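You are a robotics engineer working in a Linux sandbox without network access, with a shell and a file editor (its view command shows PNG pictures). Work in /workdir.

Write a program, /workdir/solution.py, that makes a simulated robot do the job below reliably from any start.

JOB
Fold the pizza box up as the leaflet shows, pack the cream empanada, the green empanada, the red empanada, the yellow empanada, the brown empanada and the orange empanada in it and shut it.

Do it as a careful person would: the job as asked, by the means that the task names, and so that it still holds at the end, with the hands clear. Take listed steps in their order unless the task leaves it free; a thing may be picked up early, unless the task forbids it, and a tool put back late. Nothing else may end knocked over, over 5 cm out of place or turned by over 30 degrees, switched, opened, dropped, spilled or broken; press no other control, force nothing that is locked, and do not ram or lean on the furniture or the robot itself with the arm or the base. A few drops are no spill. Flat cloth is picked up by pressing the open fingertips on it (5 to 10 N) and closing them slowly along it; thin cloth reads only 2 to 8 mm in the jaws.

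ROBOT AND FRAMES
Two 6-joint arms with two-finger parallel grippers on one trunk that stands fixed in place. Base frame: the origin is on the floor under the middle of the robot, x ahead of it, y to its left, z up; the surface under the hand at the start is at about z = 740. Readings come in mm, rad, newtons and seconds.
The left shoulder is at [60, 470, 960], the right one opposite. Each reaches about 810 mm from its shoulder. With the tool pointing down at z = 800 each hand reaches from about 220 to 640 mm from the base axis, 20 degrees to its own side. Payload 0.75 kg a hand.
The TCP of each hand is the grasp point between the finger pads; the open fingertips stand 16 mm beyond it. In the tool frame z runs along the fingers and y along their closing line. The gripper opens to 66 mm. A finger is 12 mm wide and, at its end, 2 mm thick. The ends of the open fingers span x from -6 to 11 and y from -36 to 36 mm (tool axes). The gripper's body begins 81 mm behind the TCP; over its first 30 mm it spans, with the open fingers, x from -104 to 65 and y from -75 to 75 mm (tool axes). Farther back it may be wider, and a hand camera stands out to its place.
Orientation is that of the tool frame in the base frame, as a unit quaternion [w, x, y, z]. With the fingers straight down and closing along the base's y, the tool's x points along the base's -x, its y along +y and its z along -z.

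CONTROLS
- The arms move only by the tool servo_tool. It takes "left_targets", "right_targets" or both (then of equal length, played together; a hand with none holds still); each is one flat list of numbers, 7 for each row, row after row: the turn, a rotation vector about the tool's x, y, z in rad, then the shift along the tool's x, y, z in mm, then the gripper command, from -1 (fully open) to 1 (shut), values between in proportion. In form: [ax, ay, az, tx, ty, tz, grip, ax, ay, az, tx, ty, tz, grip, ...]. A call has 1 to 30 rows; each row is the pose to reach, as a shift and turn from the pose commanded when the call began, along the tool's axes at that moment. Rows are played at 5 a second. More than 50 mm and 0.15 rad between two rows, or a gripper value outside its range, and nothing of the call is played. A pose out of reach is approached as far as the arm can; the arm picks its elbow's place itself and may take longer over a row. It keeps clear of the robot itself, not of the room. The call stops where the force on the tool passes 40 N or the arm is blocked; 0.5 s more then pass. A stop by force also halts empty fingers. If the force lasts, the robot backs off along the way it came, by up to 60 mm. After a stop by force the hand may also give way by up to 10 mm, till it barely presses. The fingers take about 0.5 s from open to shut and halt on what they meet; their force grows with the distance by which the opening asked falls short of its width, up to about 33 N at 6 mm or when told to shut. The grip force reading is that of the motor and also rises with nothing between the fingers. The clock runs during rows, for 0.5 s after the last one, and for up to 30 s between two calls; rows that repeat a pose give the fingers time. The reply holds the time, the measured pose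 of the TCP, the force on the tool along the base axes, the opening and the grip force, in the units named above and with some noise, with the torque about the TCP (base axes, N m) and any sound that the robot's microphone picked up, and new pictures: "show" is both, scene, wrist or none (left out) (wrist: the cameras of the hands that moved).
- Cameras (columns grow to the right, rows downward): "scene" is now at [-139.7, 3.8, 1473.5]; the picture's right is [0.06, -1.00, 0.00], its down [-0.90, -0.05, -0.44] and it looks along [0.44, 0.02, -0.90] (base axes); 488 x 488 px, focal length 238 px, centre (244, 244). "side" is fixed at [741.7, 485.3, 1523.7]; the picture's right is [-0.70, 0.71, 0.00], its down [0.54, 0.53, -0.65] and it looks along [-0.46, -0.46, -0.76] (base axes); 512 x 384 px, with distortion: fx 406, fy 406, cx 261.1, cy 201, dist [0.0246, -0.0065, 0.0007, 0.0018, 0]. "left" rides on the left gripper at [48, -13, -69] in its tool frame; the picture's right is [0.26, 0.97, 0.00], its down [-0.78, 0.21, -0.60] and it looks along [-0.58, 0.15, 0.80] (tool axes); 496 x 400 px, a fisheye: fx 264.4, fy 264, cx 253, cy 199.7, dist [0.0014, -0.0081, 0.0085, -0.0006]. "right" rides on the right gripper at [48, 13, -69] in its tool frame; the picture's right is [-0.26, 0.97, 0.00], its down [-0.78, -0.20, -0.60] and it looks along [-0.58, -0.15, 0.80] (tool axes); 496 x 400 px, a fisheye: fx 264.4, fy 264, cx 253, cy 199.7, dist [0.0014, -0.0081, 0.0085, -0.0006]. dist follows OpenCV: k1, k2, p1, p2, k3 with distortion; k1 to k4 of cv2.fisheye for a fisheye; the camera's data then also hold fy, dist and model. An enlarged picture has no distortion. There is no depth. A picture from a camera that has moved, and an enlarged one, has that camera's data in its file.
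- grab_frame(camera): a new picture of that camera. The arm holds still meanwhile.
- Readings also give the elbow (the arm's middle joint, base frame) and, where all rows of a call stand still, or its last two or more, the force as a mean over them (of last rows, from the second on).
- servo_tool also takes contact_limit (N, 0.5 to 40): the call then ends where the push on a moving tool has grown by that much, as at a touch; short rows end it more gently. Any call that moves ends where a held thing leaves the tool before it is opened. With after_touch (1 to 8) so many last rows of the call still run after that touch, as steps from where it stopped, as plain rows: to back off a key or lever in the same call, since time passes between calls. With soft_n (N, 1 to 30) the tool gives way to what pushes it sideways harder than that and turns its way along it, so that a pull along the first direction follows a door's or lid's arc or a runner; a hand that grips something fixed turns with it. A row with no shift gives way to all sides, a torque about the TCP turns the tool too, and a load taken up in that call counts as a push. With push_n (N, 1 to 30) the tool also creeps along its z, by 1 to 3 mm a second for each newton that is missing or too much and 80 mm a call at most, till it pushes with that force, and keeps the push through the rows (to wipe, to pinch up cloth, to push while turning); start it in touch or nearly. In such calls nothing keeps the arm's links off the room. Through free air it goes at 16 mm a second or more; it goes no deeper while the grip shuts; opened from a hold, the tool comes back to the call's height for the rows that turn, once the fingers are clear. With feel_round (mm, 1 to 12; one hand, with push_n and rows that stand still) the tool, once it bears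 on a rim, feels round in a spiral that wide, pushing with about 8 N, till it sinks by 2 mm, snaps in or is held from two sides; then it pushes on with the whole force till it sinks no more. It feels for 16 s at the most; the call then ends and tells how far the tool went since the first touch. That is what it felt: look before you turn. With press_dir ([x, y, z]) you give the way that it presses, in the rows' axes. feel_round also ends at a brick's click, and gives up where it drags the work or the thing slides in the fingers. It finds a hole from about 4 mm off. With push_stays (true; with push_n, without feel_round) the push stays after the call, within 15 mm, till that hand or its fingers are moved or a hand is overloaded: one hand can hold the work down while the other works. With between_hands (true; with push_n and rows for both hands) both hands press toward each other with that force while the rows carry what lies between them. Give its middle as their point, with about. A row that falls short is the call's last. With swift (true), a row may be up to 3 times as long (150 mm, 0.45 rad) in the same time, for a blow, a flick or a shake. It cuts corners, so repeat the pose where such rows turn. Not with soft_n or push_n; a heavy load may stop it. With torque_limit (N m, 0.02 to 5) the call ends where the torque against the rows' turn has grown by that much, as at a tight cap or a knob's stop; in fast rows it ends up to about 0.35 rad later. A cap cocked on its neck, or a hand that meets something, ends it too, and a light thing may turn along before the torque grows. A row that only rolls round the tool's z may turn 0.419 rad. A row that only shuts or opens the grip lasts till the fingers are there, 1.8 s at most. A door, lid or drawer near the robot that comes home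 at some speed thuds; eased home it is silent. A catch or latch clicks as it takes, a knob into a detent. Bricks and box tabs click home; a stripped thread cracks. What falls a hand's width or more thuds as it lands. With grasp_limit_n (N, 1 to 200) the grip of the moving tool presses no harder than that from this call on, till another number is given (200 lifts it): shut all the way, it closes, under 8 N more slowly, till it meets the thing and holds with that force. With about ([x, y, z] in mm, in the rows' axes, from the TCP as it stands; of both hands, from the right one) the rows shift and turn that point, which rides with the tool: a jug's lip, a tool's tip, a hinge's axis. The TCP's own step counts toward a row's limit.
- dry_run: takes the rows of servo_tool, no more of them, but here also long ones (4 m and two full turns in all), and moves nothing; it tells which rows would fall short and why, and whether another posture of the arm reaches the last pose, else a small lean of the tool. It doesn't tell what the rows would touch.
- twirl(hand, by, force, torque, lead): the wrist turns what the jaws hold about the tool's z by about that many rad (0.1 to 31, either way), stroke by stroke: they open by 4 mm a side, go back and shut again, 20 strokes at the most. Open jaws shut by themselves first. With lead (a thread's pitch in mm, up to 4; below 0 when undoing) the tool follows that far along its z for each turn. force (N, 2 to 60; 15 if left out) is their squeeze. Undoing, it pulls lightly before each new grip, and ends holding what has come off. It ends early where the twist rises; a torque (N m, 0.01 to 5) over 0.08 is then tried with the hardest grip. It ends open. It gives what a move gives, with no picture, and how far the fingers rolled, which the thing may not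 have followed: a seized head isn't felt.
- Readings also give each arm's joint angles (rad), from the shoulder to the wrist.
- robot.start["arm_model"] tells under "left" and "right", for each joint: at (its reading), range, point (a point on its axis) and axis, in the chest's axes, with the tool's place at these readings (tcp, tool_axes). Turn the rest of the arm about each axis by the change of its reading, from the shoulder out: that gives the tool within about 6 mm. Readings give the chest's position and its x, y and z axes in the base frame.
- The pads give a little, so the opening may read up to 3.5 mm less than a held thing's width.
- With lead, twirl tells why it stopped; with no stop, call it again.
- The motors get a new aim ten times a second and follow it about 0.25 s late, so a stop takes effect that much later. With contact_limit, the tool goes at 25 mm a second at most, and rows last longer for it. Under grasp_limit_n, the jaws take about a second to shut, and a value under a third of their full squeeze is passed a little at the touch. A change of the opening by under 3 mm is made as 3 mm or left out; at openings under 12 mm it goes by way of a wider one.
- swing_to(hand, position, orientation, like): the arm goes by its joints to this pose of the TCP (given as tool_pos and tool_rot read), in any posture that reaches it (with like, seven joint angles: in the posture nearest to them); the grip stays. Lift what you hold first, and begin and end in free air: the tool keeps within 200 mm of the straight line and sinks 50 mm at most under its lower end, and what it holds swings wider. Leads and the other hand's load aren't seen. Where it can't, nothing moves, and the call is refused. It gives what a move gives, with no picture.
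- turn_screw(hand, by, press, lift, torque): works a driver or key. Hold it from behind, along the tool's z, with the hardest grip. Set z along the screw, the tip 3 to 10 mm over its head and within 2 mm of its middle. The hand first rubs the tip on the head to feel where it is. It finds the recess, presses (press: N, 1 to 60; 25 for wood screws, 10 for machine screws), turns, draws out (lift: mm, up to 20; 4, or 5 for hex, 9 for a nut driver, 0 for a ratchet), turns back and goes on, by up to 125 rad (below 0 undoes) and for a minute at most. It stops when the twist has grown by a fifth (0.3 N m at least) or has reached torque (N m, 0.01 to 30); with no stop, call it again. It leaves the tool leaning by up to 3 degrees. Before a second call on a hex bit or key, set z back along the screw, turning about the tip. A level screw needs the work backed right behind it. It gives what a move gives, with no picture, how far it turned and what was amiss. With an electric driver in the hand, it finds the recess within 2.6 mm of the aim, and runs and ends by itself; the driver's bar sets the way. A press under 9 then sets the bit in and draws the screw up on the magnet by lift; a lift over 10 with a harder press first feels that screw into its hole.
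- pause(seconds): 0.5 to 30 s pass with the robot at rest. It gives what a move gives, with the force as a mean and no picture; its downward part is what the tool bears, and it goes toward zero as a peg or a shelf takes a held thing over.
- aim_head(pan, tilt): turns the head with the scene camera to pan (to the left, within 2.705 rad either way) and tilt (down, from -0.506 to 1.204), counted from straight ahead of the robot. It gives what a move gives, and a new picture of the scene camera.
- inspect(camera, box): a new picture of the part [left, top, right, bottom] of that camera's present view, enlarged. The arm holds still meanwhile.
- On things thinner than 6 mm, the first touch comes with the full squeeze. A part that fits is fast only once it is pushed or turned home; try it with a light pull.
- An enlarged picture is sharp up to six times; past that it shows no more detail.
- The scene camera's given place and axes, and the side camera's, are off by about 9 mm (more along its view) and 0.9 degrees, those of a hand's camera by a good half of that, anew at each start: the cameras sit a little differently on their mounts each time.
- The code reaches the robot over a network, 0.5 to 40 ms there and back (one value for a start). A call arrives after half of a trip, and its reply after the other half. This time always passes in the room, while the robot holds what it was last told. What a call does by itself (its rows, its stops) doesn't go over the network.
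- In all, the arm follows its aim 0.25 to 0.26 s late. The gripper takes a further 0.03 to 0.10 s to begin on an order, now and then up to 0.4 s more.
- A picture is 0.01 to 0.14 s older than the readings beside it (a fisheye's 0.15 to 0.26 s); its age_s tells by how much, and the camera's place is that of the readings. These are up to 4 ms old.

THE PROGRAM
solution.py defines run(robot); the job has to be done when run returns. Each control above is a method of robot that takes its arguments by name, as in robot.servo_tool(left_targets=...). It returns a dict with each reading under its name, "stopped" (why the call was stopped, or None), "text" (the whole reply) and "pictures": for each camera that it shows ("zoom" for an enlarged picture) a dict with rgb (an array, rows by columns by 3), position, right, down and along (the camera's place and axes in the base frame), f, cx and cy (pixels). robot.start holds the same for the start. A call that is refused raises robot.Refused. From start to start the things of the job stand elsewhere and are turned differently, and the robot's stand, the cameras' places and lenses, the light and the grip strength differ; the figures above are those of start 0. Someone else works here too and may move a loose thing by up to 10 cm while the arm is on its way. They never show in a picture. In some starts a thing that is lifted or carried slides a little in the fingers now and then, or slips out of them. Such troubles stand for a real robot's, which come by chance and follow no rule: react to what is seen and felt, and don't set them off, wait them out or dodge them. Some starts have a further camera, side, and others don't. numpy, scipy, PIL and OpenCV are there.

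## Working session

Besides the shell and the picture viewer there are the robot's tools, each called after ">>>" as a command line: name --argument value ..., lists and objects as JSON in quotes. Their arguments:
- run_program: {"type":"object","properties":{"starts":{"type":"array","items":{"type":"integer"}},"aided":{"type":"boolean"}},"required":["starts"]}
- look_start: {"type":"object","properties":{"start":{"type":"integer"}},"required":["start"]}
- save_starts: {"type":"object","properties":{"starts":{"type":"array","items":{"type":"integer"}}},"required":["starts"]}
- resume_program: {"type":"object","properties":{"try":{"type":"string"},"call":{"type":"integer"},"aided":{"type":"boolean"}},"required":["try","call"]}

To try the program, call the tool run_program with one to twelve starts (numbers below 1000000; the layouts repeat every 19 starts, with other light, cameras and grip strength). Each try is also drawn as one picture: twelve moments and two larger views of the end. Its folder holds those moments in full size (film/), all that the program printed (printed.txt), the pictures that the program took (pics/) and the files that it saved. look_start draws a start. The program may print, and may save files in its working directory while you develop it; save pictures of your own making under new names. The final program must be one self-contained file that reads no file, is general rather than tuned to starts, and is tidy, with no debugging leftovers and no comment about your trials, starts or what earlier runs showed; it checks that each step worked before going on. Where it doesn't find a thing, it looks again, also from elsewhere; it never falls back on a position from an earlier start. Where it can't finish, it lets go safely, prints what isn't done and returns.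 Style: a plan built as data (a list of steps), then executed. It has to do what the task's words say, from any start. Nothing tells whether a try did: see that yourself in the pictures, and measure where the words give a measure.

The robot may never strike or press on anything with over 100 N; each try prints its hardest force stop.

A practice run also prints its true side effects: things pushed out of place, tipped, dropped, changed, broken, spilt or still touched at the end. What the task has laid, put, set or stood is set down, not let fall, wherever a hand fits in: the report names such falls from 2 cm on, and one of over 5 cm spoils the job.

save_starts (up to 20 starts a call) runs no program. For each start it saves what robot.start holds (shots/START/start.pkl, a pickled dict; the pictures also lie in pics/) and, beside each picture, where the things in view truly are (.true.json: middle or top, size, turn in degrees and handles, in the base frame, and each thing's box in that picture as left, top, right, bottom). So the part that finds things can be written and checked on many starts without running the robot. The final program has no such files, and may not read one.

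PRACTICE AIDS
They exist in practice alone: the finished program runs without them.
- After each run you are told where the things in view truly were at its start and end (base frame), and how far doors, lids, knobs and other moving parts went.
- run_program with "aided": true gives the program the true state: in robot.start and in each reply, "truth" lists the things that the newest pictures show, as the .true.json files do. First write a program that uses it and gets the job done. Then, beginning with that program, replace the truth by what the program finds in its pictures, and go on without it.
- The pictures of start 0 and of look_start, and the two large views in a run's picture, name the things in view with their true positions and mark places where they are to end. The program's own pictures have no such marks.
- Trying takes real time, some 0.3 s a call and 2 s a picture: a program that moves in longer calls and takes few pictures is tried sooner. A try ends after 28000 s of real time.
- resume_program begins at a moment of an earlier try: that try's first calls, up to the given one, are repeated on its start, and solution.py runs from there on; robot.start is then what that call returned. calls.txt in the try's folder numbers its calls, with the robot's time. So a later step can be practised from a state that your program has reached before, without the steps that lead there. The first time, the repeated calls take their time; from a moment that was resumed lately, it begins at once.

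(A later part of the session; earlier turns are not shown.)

>>> run_program --starts '[190,191,193,194,195,197,198,199,200,201,203,207]' --aided true

```text
start 190: the program ran to its end; ended at 1956 s after 1272 calls; force stops 0; side effects: none; picture: runs/166_start190/film.png
truly, at the start (base frame, mm): pizza box middle [362.0, -110.0, 741.0], turned 172.0 degrees; empanada middle [316.0, 323.0, 754.0], turned -170.0 degrees; pizza box inside top [362.0, -112.0, 743.0], turned 172.0 degrees; empanada middle [414.0, 334.0, 754.0], turned -180.0 degrees; empanada middle [324.0, 246.0, 754.0], turned -177.0 degrees; empanada middle [422.0, 256.0, 754.0], turned -167.0 degrees; empanada middle [332.0, 168.0, 754.0], turned -169.0 degrees; empanada middle [430.0, 178.0, 754.0], turned -178.0 degrees; pizza box front wall middle [380.0, 19.0, 741.0], turned to -0.0 degrees (shut 90.0, open 0.0); pizza box wall top middle [384.0, 47.0, 741.0], turned to 0.0 degrees (shut 90.0, open 0.0); pizza box inner wall middle [388.0, 73.0, 741.0], turned to 0.0 degrees (shut 90.0, open 0.0); pizza box right front ear middle [256.0, 39.0, 741.0], turned to -0.0 degrees (shut 90.0, open 0.0); pizza box right side middle [238.0, -92.0, 741.0], turned to 0.0 degrees (shut 90.0, open 0.0); pizza box left front ear middle [505.0, 3.0, 741.0], turned to -0.0 degrees (shut 90.0, open 0.0); pizza box left side middle [486.0, -128.0, 741.0], turned to 0.0 degrees (shut 90.0, open 0.0); pizza box back wall middle [344.0, -239.0, 741.0], turned to -0.0 degrees (shut 90.0, open 0.0)
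truly, at the end (base frame, mm): pizza box middle [355.0, -46.0, 741.0], turned 180.0 degrees; empanada middle [410.0, -106.0, 753.0], turned 90.0 degrees; pizza box inside top [355.0, -48.0, 743.0], turned 180.0 degrees; empanada middle [306.0, -95.0, 753.0], turned 93.0 degrees; empanada middle [355.0, -95.0, 753.0], turned -92.0 degrees; empanada middle [402.0, 7.0, 753.0], turned -90.0 degrees; empanada middle [354.0, 5.0, 753.0], turned -91.0 degrees; empanada middle [305.0, 4.0, 753.0], turned -93.0 degrees; baking sheet middle [371.0, 262.0, 744.0], turned -178.0 degrees; right succulent trough middle [485.0, 685.0, 798.0], turned -90.0 degrees; pizza box wall top middle [356.0, 57.0, 790.0], turned to 83.5 degrees (shut 90.0, open 0.0); pizza box front wall middle [356.0, 61.0, 766.0], turned to 89.4 degrees (shut 90.0, open 0.0); pizza box right front ear middle [284.0, 58.0, 765.0], turned to 89.6 degrees (shut 90.0, open 0.0); pizza box inner wall middle [356.0, 53.0, 767.0], turned to 95.6 degrees (shut 90.0, open 0.0); pizza box lid flap middle [356.0, 49.0, 763.0], turned to 85.4 degrees (shut 90.0, open 0.0); pizza box left front ear middle [427.0, 57.0, 765.0], turned to 89.6 degrees (shut 90.0, open 0.0)
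truly, parts that move: pizza box front wall turns from 90 (shut) to 0 (open) degrees: -0 at the start, -7.8 to 90.6 on the way, 89.4 at the end; pizza box wall top turns from 90 (shut) to 0 (open) degrees: 0 at the start, -0.2 to 84.3 on the way, 83.5 at the end; pizza box inner wall turns from 90 (shut) to 0 (open) degrees: 0 at the start, 0 to 126.7 on the way, 95.6 at the end; pizza box right front ear turns from 90 (shut) to 0 (open) degrees: -0 at the start, -43.3 to 140.4 on the way, 89.6 at the end; pizza box right side turns from 90 (shut) to 0 (open) degrees: 0 at the start, -0.1 to 152.3 on the way, 91.1 at the end; pizza box left front ear turns from 90 (shut) to 0 (open) degrees: -0 at the start, -37.3 to 138.9 on the way, 89.6 at the end; pizza box left side turns from 90 (shut) to 0 (open) degrees: 0 at the start, -0.1 to 150.7 on the way, 91.2 at the end; pizza box back wall turns from 90 (shut) to 0 (open) degrees: -0 at the start, -4.7 to 90.6 on the way, 87.5 at the end
1 troubles

start 191: the program ran to its end; ended at 2050 s after 1361 calls; force stops 0; side effects: none; picture: runs/166_start191/film.png
truly, at the start (base frame, mm): pizza box middle [412.0, -269.0, 741.0], turned 144.0 degrees; empanada middle [527.0, 206.0, 754.0], turned 76.0 degrees; pizza box inside top [411.0, -270.0, 743.0], turned 144.0 degrees; empanada middle [495.0, 112.0, 754.0], turned 66.0 degrees; empanada middle [453.0, 230.0, 754.0], turned 69.0 degrees; empanada middle [421.0, 136.0, 754.0], turned 79.0 degrees; empanada middle [378.0, 255.0, 754.0], turned 77.0 degrees; empanada middle [347.0, 161.0, 754.0], turned 68.0 degrees; baking sheet middle [438.0, 183.0, 744.0], turned 72.0 degrees; pizza box right side middle [311.0, -194.0, 741.0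], turned to 0.0 degrees (shut 90.0, open 0.0); pizza box right front ear middle [390.0, -88.0, 741.0], turned to 0.0 degrees (shut 90.0, open 0.0); pizza box right back ear middle [234.0, -299.0, 741.0], turned to 0.0 degrees (shut 90.0, open 0.0); pizza box front wall middle [490.0, -163.0, 741.0], turned to -0.0 degrees (shut 90.0, open 0.0); pizza box wall top middle [506.0, -141.0, 741.0], turned to -0.0 degrees (shut 90.0, open 0.0); pizza box inner wall middle [522.0, -119.0, 741.0], turned to 0.0 degrees (shut 90.0, open 0.0); pizza box back wall middle [335.0, -374.0, 741.0], turned to -0.0 degrees (shut 90.0, open 0.0)
truly, at the end (base frame, mm): pizza box middle [346.0, -64.0, 741.0], turned -176.0 degrees; empanada middle [405.0, -112.0, 753.0], turned 94.0 degrees; pizza box inside top [346.0, -66.0, 743.0], turned -176.0 degrees; empanada middle [297.0, -115.0, 753.0], turned 93.0 degrees; empanada middle [351.0, -110.0, 753.0], turned 91.0 degrees; empanada middle [395.0, -22.0, 753.0], turned 97.0 degrees; empanada middle [343.0, -19.0, 753.0], turned 95.0 degrees; empanada middle [294.0, -23.0, 753.0], turned 92.0 degrees; baking sheet middle [438.0, 183.0, 744.0], turned 72.0 degrees; right succulent trough middle [585.0, 635.0, 798.0], turned -90.0 degrees; pizza box wall top middle [339.0, 39.0, 790.0], turned to 82.6 degrees (shut 90.0, open 0.0); pizza box front wall middle [339.0, 43.0, 766.0], turned to 89.4 degrees (shut 90.0, open 0.0); pizza box inner wall middle [339.0, 36.0, 767.0], turned to 96.5 degrees (shut 90.0, open 0.0); pizza box left front ear middle [411.0, 44.0, 766.0], turned to 89.6 degrees (shut 90.0, open 0.0)
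truly, parts that move: pizza box right side turns from 90 (shut) to 0 (open) degrees: 0 at the start, -0.1 to 147.5 on the way, 89.5 at the end; pizza box right front ear turns from 90 (shut) to 0 (open) degrees: 0 at the start, -27.9 to 143.7 on the way, 89.6 at the end; pizza box right back ear turns from 90 (shut) to 0 (open) degrees: 0 at the start, -27 to 172 on the way, 89.8 at the end; pizza box front wall turns from 90 (shut) to 0 (open) degrees: -0 at the start, -9.7 to 90.6 on the way, 89.4 at the end; pizza box wall top turns from 90 (shut) to 0 (open) degrees: -0 at the start, -0.1 to 84 on the way, 82.6 at the end; pizza box inner wall turns from 90 (shut) to 0 (open) degrees: 0 at the start, -0.1 to 130.2 on the way, 96.5 at the end; pizza box back wall turns from 90 (shut) to 0 (open) degrees: -0 at the start, -8.3 to 90.6 on the way, 87.6 at the end; pizza box left lid wing turns from 90 (shut) to 0 (open) degrees: 0 at the start, 0 to 154.4 on the way, 89.2 at the end
3 troubles

start 193: the program ran to its end; ended at 1921 s after 1221 calls; force stops 2, the hardest at 40 N; side effects: none; picture: runs/166_start193/film.png
truly, at the start (base frame, mm): pizza box middle [418.0, -178.0, 742.0], turned -171.0 degrees; empanada middle [518.0, 296.0, 754.0], turned -158.0 degrees; pizza box inside top [418.0, -180.0, 743.0], turned -171.0 degrees; empanada middle [612.0, 326.0, 754.0], turned -168.0 degrees; empanada middle [542.0, 221.0, 754.0], turned -165.0 degrees; empanada middle [636.0, 252.0, 754.0], turned -155.0 degrees; empanada middle [566.0, 147.0, 754.0], turned -157.0 degrees; empanada middle [660.0, 177.0, 754.0], turned -166.0 degrees; pizza box right front ear middle [274.0, -66.0, 742.0], turned to -0.0 degrees (shut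 90.0, open 0.0); pizza box right side middle [294.0, -197.0, 742.0], turned to -0.0 degrees (shut 90.0, open 0.0); pizza box front wall middle [399.0, -49.0, 742.0], turned to -0.0 degrees (shut 90.0, open 0.0); pizza box wall top middle [395.0, -22.0, 742.0], turned to 0.0 degrees (shut 90.0, open 0.0); pizza box inner wall middle [390.0, 5.0, 742.0], turned to 0.0 degrees (shut 90.0, open 0.0); baking sheet middle [588.0, 238.0, 744.0], turned -162.0 degrees; pizza box right back ear middle [314.0, -326.0, 742.0], turned to -0.0 degrees (shut 90.0, open 0.0); pizza box left front ear middle [522.0, -29.0, 742.0], turned to -0.0 degrees (shut 90.0, open 0.0)
truly, at the end (base frame, mm): pizza box middle [356.0, -47.0, 741.0], turned -178.0 degrees; empanada middle [412.0, -105.0, 753.0], turned -94.0 degrees; pizza box inside top [357.0, -48.0, 743.0], turned -178.0 degrees; empanada middle [309.0, -98.0, 753.0], turned 90.0 degrees; empanada middle [358.0, -96.0, 753.0], turned 91.0 degrees; empanada middle [406.0, -1.0, 753.0], turned 91.0 degrees; empanada middle [356.0, -4.0, 753.0], turned -88.0 degrees; empanada middle [305.0, -9.0, 753.0], turned 104.0 degrees; baking sheet middle [588.0, 239.0, 744.0], turned -162.0 degrees; pizza box wall top middle [353.0, 57.0, 790.0], turned to 84.3 degrees (shut 90.0, open 0.0); pizza box front wall middle [353.0, 60.0, 766.0], turned to 89.4 degrees (shut 90.0, open 0.0); pizza box inner wall middle [353.0, 53.0, 767.0], turned to 94.8 degrees (shut 90.0, open 0.0); pizza box right front ear middle [281.0, 54.0, 766.0], turned to 89.6 degrees (shut 90.0, open 0.0); pizza box lid flap middle [353.0, 48.0, 763.0], turned to 85.3 degrees (shut 90.0, open 0.0); pizza box left front ear middle [426.0, 59.0, 766.0], turned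 to 89.6 degrees (shut 90.0, open 0.0)
truly, parts that move: pizza box right front ear turns from 90 (shut) to 0 (open) degrees: -0 at the start, -19.9 to 148 on the way, 89.6 at the end; pizza box right side turns from 90 (shut) to 0 (open) degrees: -0 at the start, -0.1 to 144.2 on the way, 89.6 at the end; pizza box front wall turns from 90 (shut) to 0 (open) degrees: -0 at the start, -8 to 91.1 on the way, 89.4 at the end; pizza box wall top turns from 90 (shut) to 0 (open) degrees: 0 at the start, -0.3 to 84.7 on the way, 84.3 at the end; pizza box inner wall turns from 90 (shut) to 0 (open) degrees: 0 at the start, 0 to 123.3 on the way, 94.8 at the end; pizza box right back ear turns from 90 (shut) to 0 (open) degrees: -0 at the start, -18.2 to 172 on the way, 89.4 at the end; pizza box left front ear turns from 90 (shut) to 0 (open) degrees: -0 at the start, -29.1 to 133.9 on the way, 89.6 at the end; pizza box left side turns from 90 (shut) to 0 (open) degrees: -0 at the start, -0.1 to 148.5 on the way, 89.6 at the end
2 troubles

start 194: the program ran to its end; ended at 1666 s after 1110 calls; force stops 1, the hardest at 40 N; side effects: none; picture: runs/166_start194/film.png
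truly, at the start (base frame, mm): pizza box middle [359.0, -200.0, 741.0], turned 179.0 degrees; empanada middle [427.0, 194.0, 754.0], turned -91.0 degrees; pizza box inside top [359.0, -201.0, 743.0], turned 179.0 degrees; empanada middle [436.0, 292.0, 754.0], turned -101.0 degrees; empanada middle [505.0, 187.0, 754.0], turned -98.0 degrees; empanada middle [514.0, 285.0, 754.0], turned -88.0 degrees; empanada middle [582.0, 179.0, 754.0], turned -90.0 degrees; empanada middle [592.0, 278.0, 754.0], turned -99.0 degrees; pizza box front wall middle [360.0, -69.0, 741.0], turned to -0.0 degrees (shut 90.0, open 0.0); pizza box wall top middle [360.0, -42.0, 741.0], turned to 0.0 degrees (shut 90.0, open 0.0); pizza box inner wall middle [360.0, -15.0, 741.0], turned to 0.0 degrees (shut 90.0, open 0.0); pizza box right front ear middle [234.0, -66.0, 741.0], turned to -0.0 degrees (shut 90.0, open 0.0); pizza box left front ear middle [485.0, -69.0, 741.0], turned to -0.0 degrees (shut 90.0, open 0.0); pizza box right side middle [233.0, -199.0, 741.0], turned to 0.0 degrees (shut 90.0, open 0.0); baking sheet middle [508.0, 236.0, 744.0], turned -95.0 degrees; pizza box left side middle [484.0, -201.0, 741.0], turned to 0.0 degrees (shut 90.0, open 0.0)
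truly, at the end (base frame, mm): pizza box middle [361.0, -46.0, 741.0], turned 178.0 degrees; empanada middle [411.0, -95.0, 753.0], turned -92.0 degrees; pizza box inside top [361.0, -47.0, 743.0], turned 178.0 degrees; empanada middle [311.0, -84.0, 753.0], turned 87.0 degrees; empanada middle [365.0, -95.0, 753.0], turned 89.0 degrees; empanada middle [415.0, -5.0, 753.0], turned -91.0 degrees; empanada middle [367.0, 1.0, 753.0], turned -91.0 degrees; empanada middle [311.0, 6.0, 753.0], turned -93.0 degrees; baking sheet middle [508.0, 236.0, 744.0], turned -95.0 degrees; pizza box wall top middle [366.0, 58.0, 790.0], turned to 86.4 degrees (shut 90.0, open 0.0); pizza box front wall middle [366.0, 61.0, 766.0], turned to 89.4 degrees (shut 90.0, open 0.0); pizza box right front ear middle [293.0, 61.0, 766.0], turned to 89.6 degrees (shut 90.0, open 0.0); pizza box inner wall middle [365.0, 54.0, 766.0], turned to 92.7 degrees (shut 90.0, open 0.0); pizza box lid flap middle [365.0, 49.0, 763.0], turned to 85.4 degrees (shut 90.0, open 0.0); pizza box left front ear middle [438.0, 55.0, 766.0], turned to 89.6 degrees (shut 90.0, open 0.0)
truly, parts that move: pizza box front wall turns from 90 (shut) to 0 (open) degrees: -0 at the start, -6.3 to 90.6 on the way, 89.4 at the end; pizza box wall top turns from 90 (shut) to 0 (open) degrees: 0 at the start, -0.2 to 89 on the way, 86.4 at the end; pizza box inner wall turns from 90 (shut) to 0 (open) degrees: 0 at the start, 0 to 131 on the way, 92.7 at the end; pizza box right front ear turns from 90 (shut) to 0 (open) degrees: -0 at the start, -40 to 148 on the way, 89.6 at the end; pizza box left front ear turns from 90 (shut) to 0 (open) degrees: -0 at the start, -27.9 to 138 on the way, 89.6 at the end; pizza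 box right side turns from 90 (shut) to 0 (open) degrees: 0 at the start, -0.1 to 149.7 on the way, 89.7 at the end; pizza box left side turns from 90 (shut) to 0 (open) degrees: 0 at the start, -0.1 to 146.8 on the way, 89.6 at the end; pizza box back wall turns from 90 (shut) to 0 (open) degrees: -0 at the start, -8.4 to 90.6 on the way, 87.5 at the end
1 troubles

start 195: the program ran to its end; ended at 1697 s after 1137 calls; force stops 1, the hardest at 40 N; side effects: none; picture: runs/166_start195/film.png
truly, at the start (base frame, mm): pizza box middle [477.0, -319.0, 741.0], turned 142.0 degrees; empanada middle [405.0, 211.0, 754.0], turned -143.0 degrees; pizza box inside top [476.0, -320.0, 743.0], turned 142.0 degrees; empanada middle [487.0, 264.0, 754.0], turned -153.0 degrees; empanada middle [447.0, 145.0, 754.0], turned -150.0 degrees; empanada middle [530.0, 199.0, 754.0], turned -140.0 degrees; empanada middle [490.0, 80.0, 754.0], turned -142.0 degrees; empanada middle [572.0, 134.0, 754.0], turned -151.0 degrees; pizza box right side middle [378.0, -242.0, 741.0], turned to 0.0 degrees (shut 90.0, open 0.0); pizza box right front ear middle [459.0, -137.0, 741.0], turned to 0.0 degrees (shut 90.0, open 0.0); pizza box right back ear middle [298.0, -344.0, 741.0], turned to 0.0 degrees (shut 90.0, open 0.0); pizza box front wall middle [557.0, -215.0, 741.0], turned to -0.0 degrees (shut 90.0, open 0.0); pizza box wall top middle [574.0, -194.0, 741.0], turned to 0.0 degrees (shut 90.0, open 0.0); pizza box inner wall middle [591.0, -172.0, 741.0], turned to 0.0 degrees (shut 90.0, open 0.0); pizza box back wall middle [397.0, -422.0, 741.0], turned to -0.0 degrees (shut 90.0, open 0.0); baking sheet middle [488.0, 173.0, 744.0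], turned -147.0 degrees
truly, at the end (base frame, mm): pizza box middle [342.0, -82.0, 741.0], turned -176.0 degrees; empanada middle [396.0, -132.0, 753.0], turned -85.0 degrees; pizza box inside top [342.0, -83.0, 743.0], turned -176.0 degrees; empanada middle [296.0, -136.0, 753.0], turned 94.0 degrees; empanada middle [345.0, -133.0, 753.0], turned -87.0 degrees; empanada middle [389.0, -32.0, 753.0], turned -85.0 degrees; empanada middle [338.0, -36.0, 753.0], turned -88.0 degrees; empanada middle [289.0, -47.0, 753.0], turned 93.0 degrees; baking sheet middle [488.0, 174.0, 744.0], turned -147.0 degrees; right succulent trough middle [635.0, 585.0, 798.0], turned -90.0 degrees; pizza box wall top middle [335.0, 22.0, 790.0], turned to 79.9 degrees (shut 90.0, open 0.0)
truly, parts that move: pizza box right side turns from 90 (shut) to 0 (open) degrees: 0 at the start, -0.1 to 146.6 on the way, 90.5 at the end; pizza box right front ear turns from 90 (shut) to 0 (open) degrees: 0 at the start, -25 to 146.7 on the way, 89.6 at the end; pizza box right back ear turns from 90 (shut) to 0 (open) degrees: 0 at the start, -24.6 to 172 on the way, 89.5 at the end; pizza box front wall turns from 90 (shut) to 0 (open) degrees: -0 at the start, -6.8 to 90.8 on the way, 89.5 at the end; pizza box wall top turns from 90 (shut) to 0 (open) degrees: 0 at the start, -0.1 to 82.5 on the way, 79.9 at the end; pizza box inner wall turns from 90 (shut) to 0 (open) degrees: 0 at the start, 0 to 138.3 on the way, 99.1 at the end; pizza box back wall turns from 90 (shut) to 0 (open) degrees: -0 at the start, -7.8 to 90.6 on the way, 87.5 at the end; pizza box lid flap turns from 90 (shut) to 0 (open) degrees: 0 at the start, 0 to 117.3 on the way, 85.4 at the end
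1 troubles

start 197: the program ran to its end; ended at 1858 s after 1198 calls; force stops 1, the hardest at 41 N; side effects: none; picture: runs/166_start197/film.png
truly, at the start (base frame, mm): pizza box middle [482.0, -236.0, 741.0], turned -160.0 degrees; empanada middle [377.0, 183.0, 754.0], turned -141.0 degrees; pizza box inside top [483.0, -237.0, 743.0], turned -160.0 degrees; empanada middle [458.0, 239.0, 754.0], turned -151.0 degrees; empanada middle [421.0, 119.0, 754.0], turned -148.0 degrees; empanada middle [503.0, 175.0, 754.0], turned -138.0 degrees; empanada middle [466.0, 55.0, 754.0], turned -140.0 degrees; empanada middle [547.0, 111.0, 754.0], turned -149.0 degrees; pizza box right front ear middle [318.0, -155.0, 741.0], turned to -0.0 degrees (shut 90.0, open 0.0); baking sheet middle [461.0, 148.0, 744.0], turned -145.0 degrees; pizza box front wall middle [437.0, -113.0, 741.0], turned to -0.0 degrees (shut 90.0, open 0.0); pizza box wall top middle [427.0, -87.0, 741.0], turned to 0.0 degrees (shut 90.0, open 0.0); pizza box inner wall middle [418.0, -62.0, 741.0], turned to 0.0 degrees (shut 90.0, open 0.0); pizza box right side middle [364.0, -279.0, 741.0], turned to 0.0 degrees (shut 90.0, open 0.0); pizza box left front ear middle [554.0, -68.0, 741.0], turned to -0.0 degrees (shut 90.0, open 0.0); pizza box right back ear middle [410.0, -401.0, 741.0], turned to 0.0 degrees (shut 90.0, open 0.0)
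truly, at the end (base frame, mm): pizza box middle [323.0, -112.0, 741.0], turned -175.0 degrees; pizza box inside top [323.0, -114.0, 743.0], turned -175.0 degrees; empanada middle [281.0, -171.0, 753.0], turned 100.0 degrees; empanada middle [331.0, -161.0, 753.0], turned -99.0 degrees; empanada middle [375.0, -68.0, 753.0], turned 96.0 degrees; empanada middle [319.0, -68.0, 753.0], turned -85.0 degrees; empanada middle [269.0, -70.0, 753.0], turned 96.0 degrees; baking sheet middle [465.0, 158.0, 744.0], turned -143.0 degrees
truly, parts that move: pizza box right front ear turns from 90 (shut) to 0 (open) degrees: -0 at the start, -30.2 to 144.3 on the way, 89.6 at the end; pizza box front wall turns from 90 (shut) to 0 (open) degrees: -0 at the start, -6.3 to 90.6 on the way, 89.5 at the end; pizza box wall top turns from 90 (shut) to 0 (open) degrees: 0 at the start, -0.1 to 80.8 on the way, 80.2 at the end; pizza box inner wall turns from 90 (shut) to 0 (open) degrees: 0 at the start, 0 to 129.4 on the way, 98.9 at the end; pizza box right side turns from 90 (shut) to 0 (open) degrees: 0 at the start, -0.1 to 148.6 on the way, 91.4 at the end; pizza box left front ear turns from 90 (shut) to 0 (open) degrees: -0 at the start, -32.7 to 139.3 on the way, 89.6 at the end; pizza box right back ear turns from 90 (shut) to 0 (open) degrees: 0 at the start, -30.3 to 172 on the way, 89.5 at the end; pizza box left side turns from 90 (shut) to 0 (open) degrees: 0 at the start, -0.1 to 149.5 on the way, 89.6 at the end
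1 troubles

start 198: the program ran to its end; ended at 2029 s after 1314 calls; force stops 0; side effects: pz sheet was pushed out of place; picture: runs/166_start198/film.png
truly, at the start (base frame, mm): pizza box middle [410.0, -341.0, 742.0], turned 173.0 degrees; empanada middle [356.0, 41.0, 756.0], turned -160.0 degrees; pizza box inside top [410.0, -343.0, 743.0], turned 173.0 degrees; empanada middle [451.0, 69.0, 755.0], turned -170.0 degrees; empanada middle [378.0, -34.0, 756.0], turned -167.0 degrees; empanada middle [473.0, -6.0, 756.0], turned -157.0 degrees; empanada middle [400.0, -109.0, 757.0], turned -159.0 degrees; empanada middle [494.0, -81.0, 757.0], turned -168.0 degrees; baking sheet middle [425.0, -19.0, 746.0], turned -164.0 degrees; pizza box left side middle [535.0, -356.0, 742.0], turned to -0.0 degrees (shut 90.0, open 0.0); pizza box back wall middle [395.0, -471.0, 742.0], turned to 0.0 degrees (shut 90.0, open 0.0); pizza box front wall middle [426.0, -211.0, 742.0], turned to 0.0 degrees (shut 90.0, open 0.0); pizza box right side middle [285.0, -326.0, 742.0], turned to 0.0 degrees (shut 90.0, open 0.0); pizza box inner wall middle [432.0, -157.0, 742.0], turned to -0.0 degrees (shut 90.0, open 0.0); pizza box left back ear middle [520.0, -485.0, 742.0], turned to 0.0 degrees (shut 90.0, open 0.0); pizza box wall top middle [429.0, -184.0, 742.0], turned to -0.0 degrees (shut 90.0, open 0.0)
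truly, at the end (base frame, mm): pizza box middle [331.0, -231.0, 741.0], turned 180.0 degrees; empanada middle [381.0, -277.0, 753.0], turned -90.0 degrees; pizza box inside top [331.0, -233.0, 743.0], turned 180.0 degrees; empanada middle [281.0, -283.0, 753.0], turned -100.0 degrees; empanada middle [330.0, -284.0, 753.0], turned 89.0 degrees; empanada middle [383.0, -189.0, 753.0], turned -90.0 degrees; empanada middle [332.0, -191.0, 753.0], turned 90.0 degrees; empanada middle [283.0, -192.0, 753.0], turned -88.0 degrees; right succulent trough middle [585.0, 485.0, 798.0], turned -90.0 degrees; pizza box back wall middle [330.0, -339.0, 766.0], turned to 87.6 degrees (shut 90.0, open 0.0); pizza box right back ear middle [256.0, -334.0, 766.0], turned to 89.8 degrees (shut 90.0, open 0.0); pizza box left back ear middle [405.0, -335.0, 765.0], turned to 89.5 degrees (shut 90.0, open 0.0)
truly, parts that move: pizza box left side turns from 90 (shut) to 0 (open) degrees: -0 at the start, -0 to 152.9 on the way, 90.7 at the end; pizza box back wall turns from 90 (shut) to 0 (open) degrees: 0 at the start, -8.5 to 90.6 on the way, 87.6 at the end; pizza box front wall turns from 90 (shut) to 0 (open) degrees: 0 at the start, -6.3 to 90.6 on the way, 89.5 at the end; pizza box right side turns from 90 (shut) to 0 (open) degrees: 0 at the start, -0.1 to 157.5 on the way, 89.6 at the end; pizza box inner wall turns from 90 (shut) to 0 (open) degrees: -0 at the start, -0 to 129.5 on the way, 96.9 at the end; pizza box left back ear turns from 90 (shut) to 0 (open) degrees: 0 at the start, -45.3 to 170 on the way, 89.5 at the end; pizza box wall top turns from 90 (shut) to 0 (open) degrees: -0 at the start, -0.1 to 84.2 on the way, 82.2 at the end; pizza box left front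 ear turns from 90 (shut) to 0 (open) degrees: -0 at the start, -44.7 to 130.8 on the way, 89.6 at the end
1 troubles

start 199: the program ran to its end; ended at 1721 s after 1142 calls; force stops 1, the hardest at 40 N; side effects: none; picture: runs/166_start199/film.png
truly, at the start (base frame, mm): pizza box middle [360.0, -299.0, 741.0], turned -151.0 degrees; empanada middle [499.0, 275.0, 754.0], turned 100.0 degrees; pizza box inside top [361.0, -300.0, 743.0], turned -151.0 degrees; empanada middle [509.0, 177.0, 754.0], turned 90.0 degrees; empanada middle [421.0, 267.0, 754.0], turned 93.0 degrees; empanada middle [431.0, 168.0, 754.0], turned 103.0 degrees; empanada middle [344.0, 259.0, 754.0], turned 101.0 degrees; empanada middle [354.0, 160.0, 754.0], turned 92.0 degrees; baking sheet middle [428.0, 218.0, 744.0], turned 96.0 degrees; pizza box inner wall middle [269.0, -137.0, 741.0], turned to 0.0 degrees (shut 90.0, open 0.0); pizza box wall top middle [283.0, -161.0, 741.0], turned to 0.0 degrees (shut 90.0, open 0.0); pizza box front wall middle [296.0, -185.0, 741.0], turned to -0.0 degrees (shut 90.0, open 0.0); pizza box left front ear middle [405.0, -122.0, 741.0], turned to -0.0 degrees (shut 90.0, open 0.0); pizza box right front ear middle [186.0, -245.0, 741.0], turned to -0.0 degrees (shut 90.0, open 0.0); pizza box left side middle [470.0, -237.0, 741.0], turned to 0.0 degrees (shut 90.0, open 0.0); pizza box right side middle [251.0, -360.0, 741.0], turned to 0.0 degrees (shut 90.0, open 0.0)
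truly, at the end (base frame, mm): pizza box middle [349.0, -49.0, 741.0], turned 180.0 degrees; empanada middle [403.0, -101.0, 753.0], turned 90.0 degrees; pizza box inside top [349.0, -51.0, 743.0], turned 180.0 degrees; empanada middle [300.0, -97.0, 753.0], turned 91.0 degrees; empanada middle [349.0, -96.0, 753.0], turned 92.0 degrees; empanada middle [395.0, -1.0, 753.0], turned 92.0 degrees; empanada middle [348.0, -4.0, 753.0], turned 91.0 degrees; empanada middle [297.0, -3.0, 753.0], turned 91.0 degrees; baking sheet middle [427.0, 218.0, 744.0], turned 96.0 degrees; right succulent trough middle [535.0, 635.0, 798.0], turned -90.0 degrees; pizza box wall top middle [349.0, 54.0, 790.0], turned to 82.4 degrees (shut 90.0, open 0.0); pizza box front wall middle [349.0, 57.0, 766.0], turned to 89.5 degrees (shut 90.0, open 0.0); pizza box inner wall middle [349.0, 50.0, 767.0], turned to 96.7 degrees (shut 90.0, open 0.0); pizza box right front ear middle [277.0, 54.0, 765.0], turned to 89.6 degrees (shut 90.0, open 0.0); pizza box lid flap middle [349.0, 46.0, 763.0], turned to 85.4 degrees (shut 90.0, open 0.0); pizza box left front ear middle [421.0, 54.0, 766.0], turned to 89.6 degrees (shut 90.0, open 0.0)
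truly, parts that move: pizza box inner wall turns from 90 (shut) to 0 (open) degrees: 0 at the start, 0 to 132.6 on the way, 96.7 at the end; pizza box wall top turns from 90 (shut) to 0 (open) degrees: 0 at the start, -0.1 to 84.4 on the way, 82.4 at the end; pizza box front wall turns from 90 (shut) to 0 (open) degrees: -0 at the start, -8 to 90.6 on the way, 89.5 at the end; pizza box left front ear turns from 90 (shut) to 0 (open) degrees: -0 at the start, -25 to 137.8 on the way, 89.6 at the end; pizza box right front ear turns from 90 (shut) to 0 (open) degrees: -0 at the start, -23.1 to 149.7 on the way, 89.6 at the end; pizza box left side turns from 90 (shut) to 0 (open) degrees: 0 at the start, -0.1 to 146.8 on the way, 89.6 at the end; pizza box right side turns from 90 (shut) to 0 (open) degrees: 0 at the start, -0.1 to 144 on the way, 90.6 at the end; pizza box right lid wing turns from 90 (shut) to 0 (open) degrees: 0 at the start, 0 to 156.4 on the way, 90.5 at the end
2 troubles

start 200: the program ran to its end; ended at 1962 s after 1318 calls; force stops 0; side effects: none; picture: runs/166_start200/film.png
truly, at the start (base frame, mm): pizza box middle [332.0, -224.0, 741.0], turned 157.0 degrees; empanada middle [414.0, 202.0, 754.0], turned -164.0 degrees; pizza box inside top [331.0, -225.0, 743.0], turned 157.0 degrees; empanada middle [510.0, 223.0, 754.0], turned -174.0 degrees; empanada middle [430.0, 126.0, 754.0], turned -171.0 degrees; empanada middle [526.0, 146.0, 754.0], turned -161.0 degrees; empanada middle [446.0, 50.0, 754.0], turned -163.0 degrees; empanada middle [542.0, 70.0, 754.0], turned -172.0 degrees; pizza box front wall middle [384.0, -104.0, 741.0], turned to -0.0 degrees (shut 90.0, open 0.0); pizza box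 wall top middle [395.0, -78.0, 741.0], turned to 0.0 degrees (shut 90.0, open 0.0); pizza box right side middle [217.0, -174.0, 741.0], turned to 0.0 degrees (shut 90.0, open 0.0); pizza box right front ear middle [269.0, -52.0, 741.0], turned to -0.0 degrees (shut 90.0, open 0.0); pizza box inner wall middle [405.0, -54.0, 741.0], turned to 0.0 degrees (shut 90.0, open 0.0); pizza box left side middle [447.0, -273.0, 741.0], turned to 0.0 degrees (shut 90.0, open 0.0); pizza box left front ear middle [500.0, -152.0, 741.0], turned to -0.0 degrees (shut 90.0, open 0.0); pizza box back wall middle [280.0, -344.0, 741.0], turned to -0.0 degrees (shut 90.0, open 0.0)
truly, at the end (base frame, mm): pizza box middle [326.0, -133.0, 741.0], turned -177.0 degrees; empanada middle [379.0, -183.0, 753.0], turned 95.0 degrees; pizza box inside top [326.0, -135.0, 743.0], turned -177.0 degrees; empanada middle [281.0, -196.0, 753.0], turned 95.0 degrees; empanada middle [328.0, -179.0, 753.0], turned -86.0 degrees; empanada middle [377.0, -93.0, 753.0], turned 93.0 degrees; empanada middle [323.0, -91.0, 753.0], turned 97.0 degrees; empanada middle [271.0, -93.0, 753.0], turned 97.0 degrees; right succulent trough middle [485.0, 635.0, 798.0], turned -90.0 degrees; baking sheet middle [477.0, 141.0, 744.0], turned -169.0 degrees
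truly, parts that move: pizza box front wall turns from 90 (shut) to 0 (open) degrees: -0 at the start, -5.6 to 90.6 on the way, 89.5 at the end; pizza box wall top turns from 90 (shut) to 0 (open) degrees: 0 at the start, 0 to 82 on the way, 80.9 at the end; pizza box right side turns from 90 (shut) to 0 (open) degrees: 0 at the start, -0.1 to 144 on the way, 89.7 at the end; pizza box right front ear turns from 90 (shut) to 0 (open) degrees: -0 at the start, -22.6 to 148.5 on the way, 89.6 at the end; pizza box inner wall turns from 90 (shut) to 0 (open) degrees: 0 at the start, 0 to 133.6 on the way, 98.2 at the end; pizza box left side turns from 90 (shut) to 0 (open) degrees: 0 at the start, -0.1 to 146.5 on the way, 89.6 at the end; pizza box left front ear turns from 90 (shut) to 0 (open) degrees: -0 at the start, -27.9 to 136.2 on the way, 89.6 at the end; pizza box back wall turns from 90 (shut) to 0 (open) degrees: -0 at the start, -3.1 to 90.6 on the way, 87.5 at the end
2 troubles

start 201: the program ran to its end; ended at 1869 s after 1224 calls; force stops 0; side effects: none; picture: runs/166_start201/film.png
truly, at the start (base frame, mm): pizza box middle [366.0, -150.0, 741.0], turned 178.0 degrees; empanada middle [599.0, 167.0, 754.0], turned 46.0 degrees; pizza box inside top [366.0, -151.0, 743.0], turned 178.0 degrees; empanada middle [526.0, 101.0, 754.0], turned 36.0 degrees; empanada middle [547.0, 225.0, 754.0], turned 39.0 degrees; empanada middle [473.0, 159.0, 754.0], turned 49.0 degrees; empanada middle [495.0, 283.0, 754.0], turned 47.0 degrees; empanada middle [422.0, 218.0, 754.0], turned 38.0 degrees; baking sheet middle [511.0, 191.0, 744.0], turned 42.0 degrees; pizza box front wall middle [372.0, -19.0, 741.0], turned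 to -0.0 degrees (shut 90.0, open 0.0); pizza box right side middle [240.0, -144.0, 741.0], turned to 0.0 degrees (shut 90.0, open 0.0); pizza box wall top middle [373.0, 8.0, 741.0], turned to 0.0 degrees (shut 90.0, open 0.0); pizza box right front ear middle [246.0, -12.0, 741.0], turned to -0.0 degrees (shut 90.0, open 0.0); pizza box inner wall middle [374.0, 35.0, 741.0], turned to 0.0 degrees (shut 90.0, open 0.0); pizza box left side middle [491.0, -155.0, 741.0], turned to 0.0 degrees (shut 90.0, open 0.0); pizza box left front ear middle [497.0, -23.0, 741.0], turned to -0.0 degrees (shut 90.0, open 0.0)
truly, at the end (base frame, mm): pizza box middle [341.0, -69.0, 741.0], turned -172.0 degrees; empanada middle [399.0, -113.0, 753.0], turned -76.0 degrees; pizza box inside top [341.0, -71.0, 743.0], turned -172.0 degrees; empanada middle [298.0, -127.0, 753.0], turned -84.0 degrees; empanada middle [350.0, -121.0, 753.0], turned -82.0 degrees; empanada middle [382.0, -21.0, 753.0], turned 97.0 degrees; empanada middle [335.0, -35.0, 753.0], turned 102.0 degrees; empanada middle [288.0, -32.0, 753.0], turned 98.0 degrees; right succulent trough middle [485.0, 635.0, 798.0], turned -90.0 degrees; baking sheet middle [512.0, 191.0, 744.0], turned 42.0 degrees; pizza box wall top middle [327.0, 33.0, 790.0], turned to 80.7 degrees (shut 90.0, open 0.0); pizza box front wall middle [326.0, 36.0, 766.0], turned to 89.5 degrees (shut 90.0, open 0.0); pizza box left front ear middle [398.0, 43.0, 766.0], turned to 89.6 degrees (shut 90.0, open 0.0)
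truly, parts that move: pizza box front wall turns from 90 (shut) to 0 (open) degrees: -0 at the start, -0.2 to 91.9 on the way, 89.5 at the end; pizza box right side turns from 90 (shut) to 0 (open) degrees: 0 at the start, -0.1 to 147.8 on the way, 89.5 at the end; pizza box wall top turns from 90 (shut) to 0 (open) degrees: 0 at the start, -0.1 to 82.5 on the way, 80.7 at the end; pizza box right front ear turns from 90 (shut) to 0 (open) degrees: -0 at the start, -27.8 to 146.5 on the way, 89.6 at the end; pizza box inner wall turns from 90 (shut) to 0 (open) degrees: 0 at the start, 0 to 135.3 on the way, 98.3 at the end; pizza box left side turns from 90 (shut) to 0 (open) degrees: 0 at the start, -0.1 to 148 on the way, 89.8 at the end; pizza box left front ear turns from 90 (shut) to 0 (open) degrees: -0 at the start, -27.8 to 135.9 on the way, 89.6 at the end; pizza box back wall turns from 90 (shut) to 0 (open) degrees: -0 at the start, -8 to 90.6 on the way, 87.5 at the end
3 troubles

start 203: the program ran to its end; ended at 2306 s after 1516 calls; force stops 0; side effects: none; picture: runs/166_start203/film.png
truly, at the start (base frame, mm): pizza box middle [342.0, -364.0, 741.0], turned 163.0 degrees; empanada middle [469.0, 148.0, 754.0], turned 176.0 degrees; pizza box inside top [342.0, -365.0, 743.0], turned 163.0 degrees; empanada middle [566.0, 135.0, 754.0], turned 166.0 degrees; empanada middle [458.0, 71.0, 754.0], turned 169.0 degrees; empanada middle [556.0, 57.0, 754.0], turned 179.0 degrees; empanada middle [447.0, -6.0, 754.0], turned 177.0 degrees; empanada middle [545.0, -20.0, 754.0], turned 168.0 degrees; baking sheet middle [507.0, 66.0, 744.0], turned 172.0 degrees; pizza box front wall middle [380.0, -238.0, 741.0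], turned to -0.0 degrees (shut 90.0, open 0.0); pizza box wall top middle [388.0, -212.0, 741.0], turned to 0.0 degrees (shut 90.0, open 0.0); pizza box inner wall middle [395.0, -186.0, 741.0], turned to 0.0 degrees (shut 90.0, open 0.0); pizza box right front ear middle [260.0, -201.0, 741.0], turned to -0.0 degrees (shut 90.0, open 0.0); pizza box right side middle [222.0, -327.0, 741.0], turned to 0.0 degrees (shut 90.0, open 0.0); pizza box left front ear middle [500.0, -273.0, 741.0], turned to -0.0 degrees (shut 90.0, open 0.0); pizza box left side middle [462.0, -400.0, 741.0], turned to 0.0 degrees (shut 90.0, open 0.0)
truly, at the end (base frame, mm): pizza box middle [337.0, -177.0, 741.0], turned -177.0 degrees; empanada middle [390.0, -232.0, 753.0], turned 100.0 degrees; pizza box inside top [337.0, -179.0, 743.0], turned -177.0 degrees; empanada middle [290.0, -229.0, 753.0], turned 93.0 degrees; empanada middle [340.0, -231.0, 753.0], turned 94.0 degrees; empanada middle [388.0, -139.0, 753.0], turned 94.0 degrees; empanada middle [338.0, -140.0, 753.0], turned -85.0 degrees; empanada middle [286.0, -135.0, 753.0], turned -104.0 degrees; right succulent trough middle [485.0, 535.0, 798.0], turned -90.0 degrees; pizza box right back ear middle [268.0, -285.0, 766.0], turned to 89.5 degrees (shut 90.0, open 0.0); pizza box back wall middle [343.0, -285.0, 766.0], turned to 87.5 degrees (shut 90.0, open 0.0); pizza box leaflet middle [630.0, -411.0, 873.0], turned -98.0 degrees
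truly, parts that move: pizza box front wall turns from 90 (shut) to 0 (open) degrees: -0 at the start, -7 to 92.6 on the way, 89.5 at the end; pizza box wall top turns from 90 (shut) to 0 (open) degrees: 0 at the start, -0.2 to 83.6 on the way, 82.3 at the end; pizza box inner wall turns from 90 (shut) to 0 (open) degrees: 0 at the start, 0 to 135.1 on the way, 96.8 at the end; pizza box right front ear turns from 90 (shut) to 0 (open) degrees: -0 at the start, -42.3 to 144.6 on the way, 89.6 at the end; pizza box right side turns from 90 (shut) to 0 (open) degrees: 0 at the start, -0.1 to 150.2 on the way, 89.6 at the end; pizza box left front ear turns from 90 (shut) to 0 (open) degrees: -0 at the start, -45 to 137.4 on the way, 89.6 at the end; pizza box left side turns from 90 (shut) to 0 (open) degrees: 0 at the start, 0 to 152.8 on the way, 90.4 at the end; pizza box lid turns from 90 (shut) to 0 (open) degrees: 0 at the start, -2.4 to 94.4 on the way, 94.4 at the end
3 troubles

start 207: the program ran to its end; ended at 2205 s after 1526 calls; force stops 0; side effects: none; picture: runs/166_start207/film.png
truly, at the start (base frame, mm): pizza box middle [407.0, -245.0, 741.0], turned 175.0 degrees; empanada middle [455.0, 90.0, 754.0], turned -120.0 degrees; pizza box inside top [407.0, -247.0, 743.0], turned 175.0 degrees; empanada middle [510.0, 172.0, 754.0], turned -130.0 degrees; empanada middle [520.0, 47.0, 754.0], turned -127.0 degrees; empanada middle [575.0, 129.0, 754.0], turned -117.0 degrees; empanada middle [584.0, 3.0, 754.0], turned -119.0 degrees; empanada middle [639.0, 85.0, 754.0], turned -128.0 degrees; pizza box right side middle [282.0, -234.0, 741.0], turned to 0.0 degrees (shut 90.0, open 0.0); pizza box front wall middle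 [419.0, -115.0, 741.0], turned to -0.0 degrees (shut 90.0, open 0.0); pizza box left side middle [532.0, -257.0, 741.0], turned to 0.0 degrees (shut 90.0, open 0.0); pizza box wall top middle [421.0, -88.0, 741.0], turned to 0.0 degrees (shut 90.0, open 0.0); pizza box back wall middle [395.0, -376.0, 741.0], turned to -0.0 degrees (shut 90.0, open 0.0); pizza box right front ear middle [294.0, -102.0, 741.0], turned to -0.0 degrees (shut 90.0, open 0.0); pizza box inner wall middle [423.0, -61.0, 741.0], turned to 0.0 degrees (shut 90.0, open 0.0); pizza box left front ear middle [544.0, -125.0, 741.0], turned to -0.0 degrees (shut 90.0, open 0.0)
truly, at the end (base frame, mm): pizza box middle [384.0, -105.0, 741.0], turned 173.0 degrees; empanada middle [457.0, 92.0, 754.0], turned -119.0 degrees; pizza box inside top [383.0, -106.0, 743.0], turned 173.0 degrees; empanada middle [510.0, 174.0, 754.0], turned -129.0 degrees; empanada middle [522.0, 49.0, 754.0], turned -126.0 degrees; empanada middle [576.0, 132.0, 754.0], turned -116.0 degrees; empanada middle [587.0, 6.0, 754.0], turned -118.0 degrees; empanada middle [641.0, 89.0, 754.0], turned -127.0 degrees; pizza box lid flap middle [341.0, -471.0, 811.0], turned to 0.5 degrees (shut 90.0, open 0.0); pizza box lid middle [354.0, -354.0, 780.0], turned to -2.3 degrees (shut 90.0, open 0.0); pizza box left lid wing middle [453.0, -364.0, 800.0], turned to 83.7 degrees (shut 90.0, open 0.0); pizza box right lid wing middle [239.0, -344.0, 781.0], turned to 0.1 degrees (shut 90.0, open 0.0); right succulent trough middle [635.0, 535.0, 798.0], turned -90.0 degrees
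truly, parts that move: pizza box right side turns from 90 (shut) to 0 (open) degrees: 0 at the start, -0.1 to 147.4 on the way, 88.7 at the end; pizza box front wall turns from 90 (shut) to 0 (open) degrees: -0 at the start, -4.7 to 90.6 on the way, 89.5 at the end; pizza box left side turns from 90 (shut) to 0 (open) degrees: 0 at the start, -0.1 to 149.7 on the way, 89.2 at the end; pizza box wall top turns from 90 (shut) to 0 (open) degrees: 0 at the start, 0 to 82.2 on the way, 80.8 at the end; pizza box back wall turns from 90 (shut) to 0 (open) degrees: -0 at the start, -4.2 to 63 on the way, 16.6 at the end; pizza box right front ear turns from 90 (shut) to 0 (open) degrees: -0 at the start, -27.8 to 144.3 on the way, 89.6 at the end; pizza box inner wall turns from 90 (shut) to 0 (open) degrees: 0 at the start, 0 to 130.8 on the way, 98.3 at the end; pizza box left front ear turns from 90 (shut) to 0 (open) degrees: -0 at the start, -33.6 to 138.2 on the way, 89.6 at the end
Stopped, because the far wing does not stay up. Not done: fold the far wing in; bend the n
6 troubles
```

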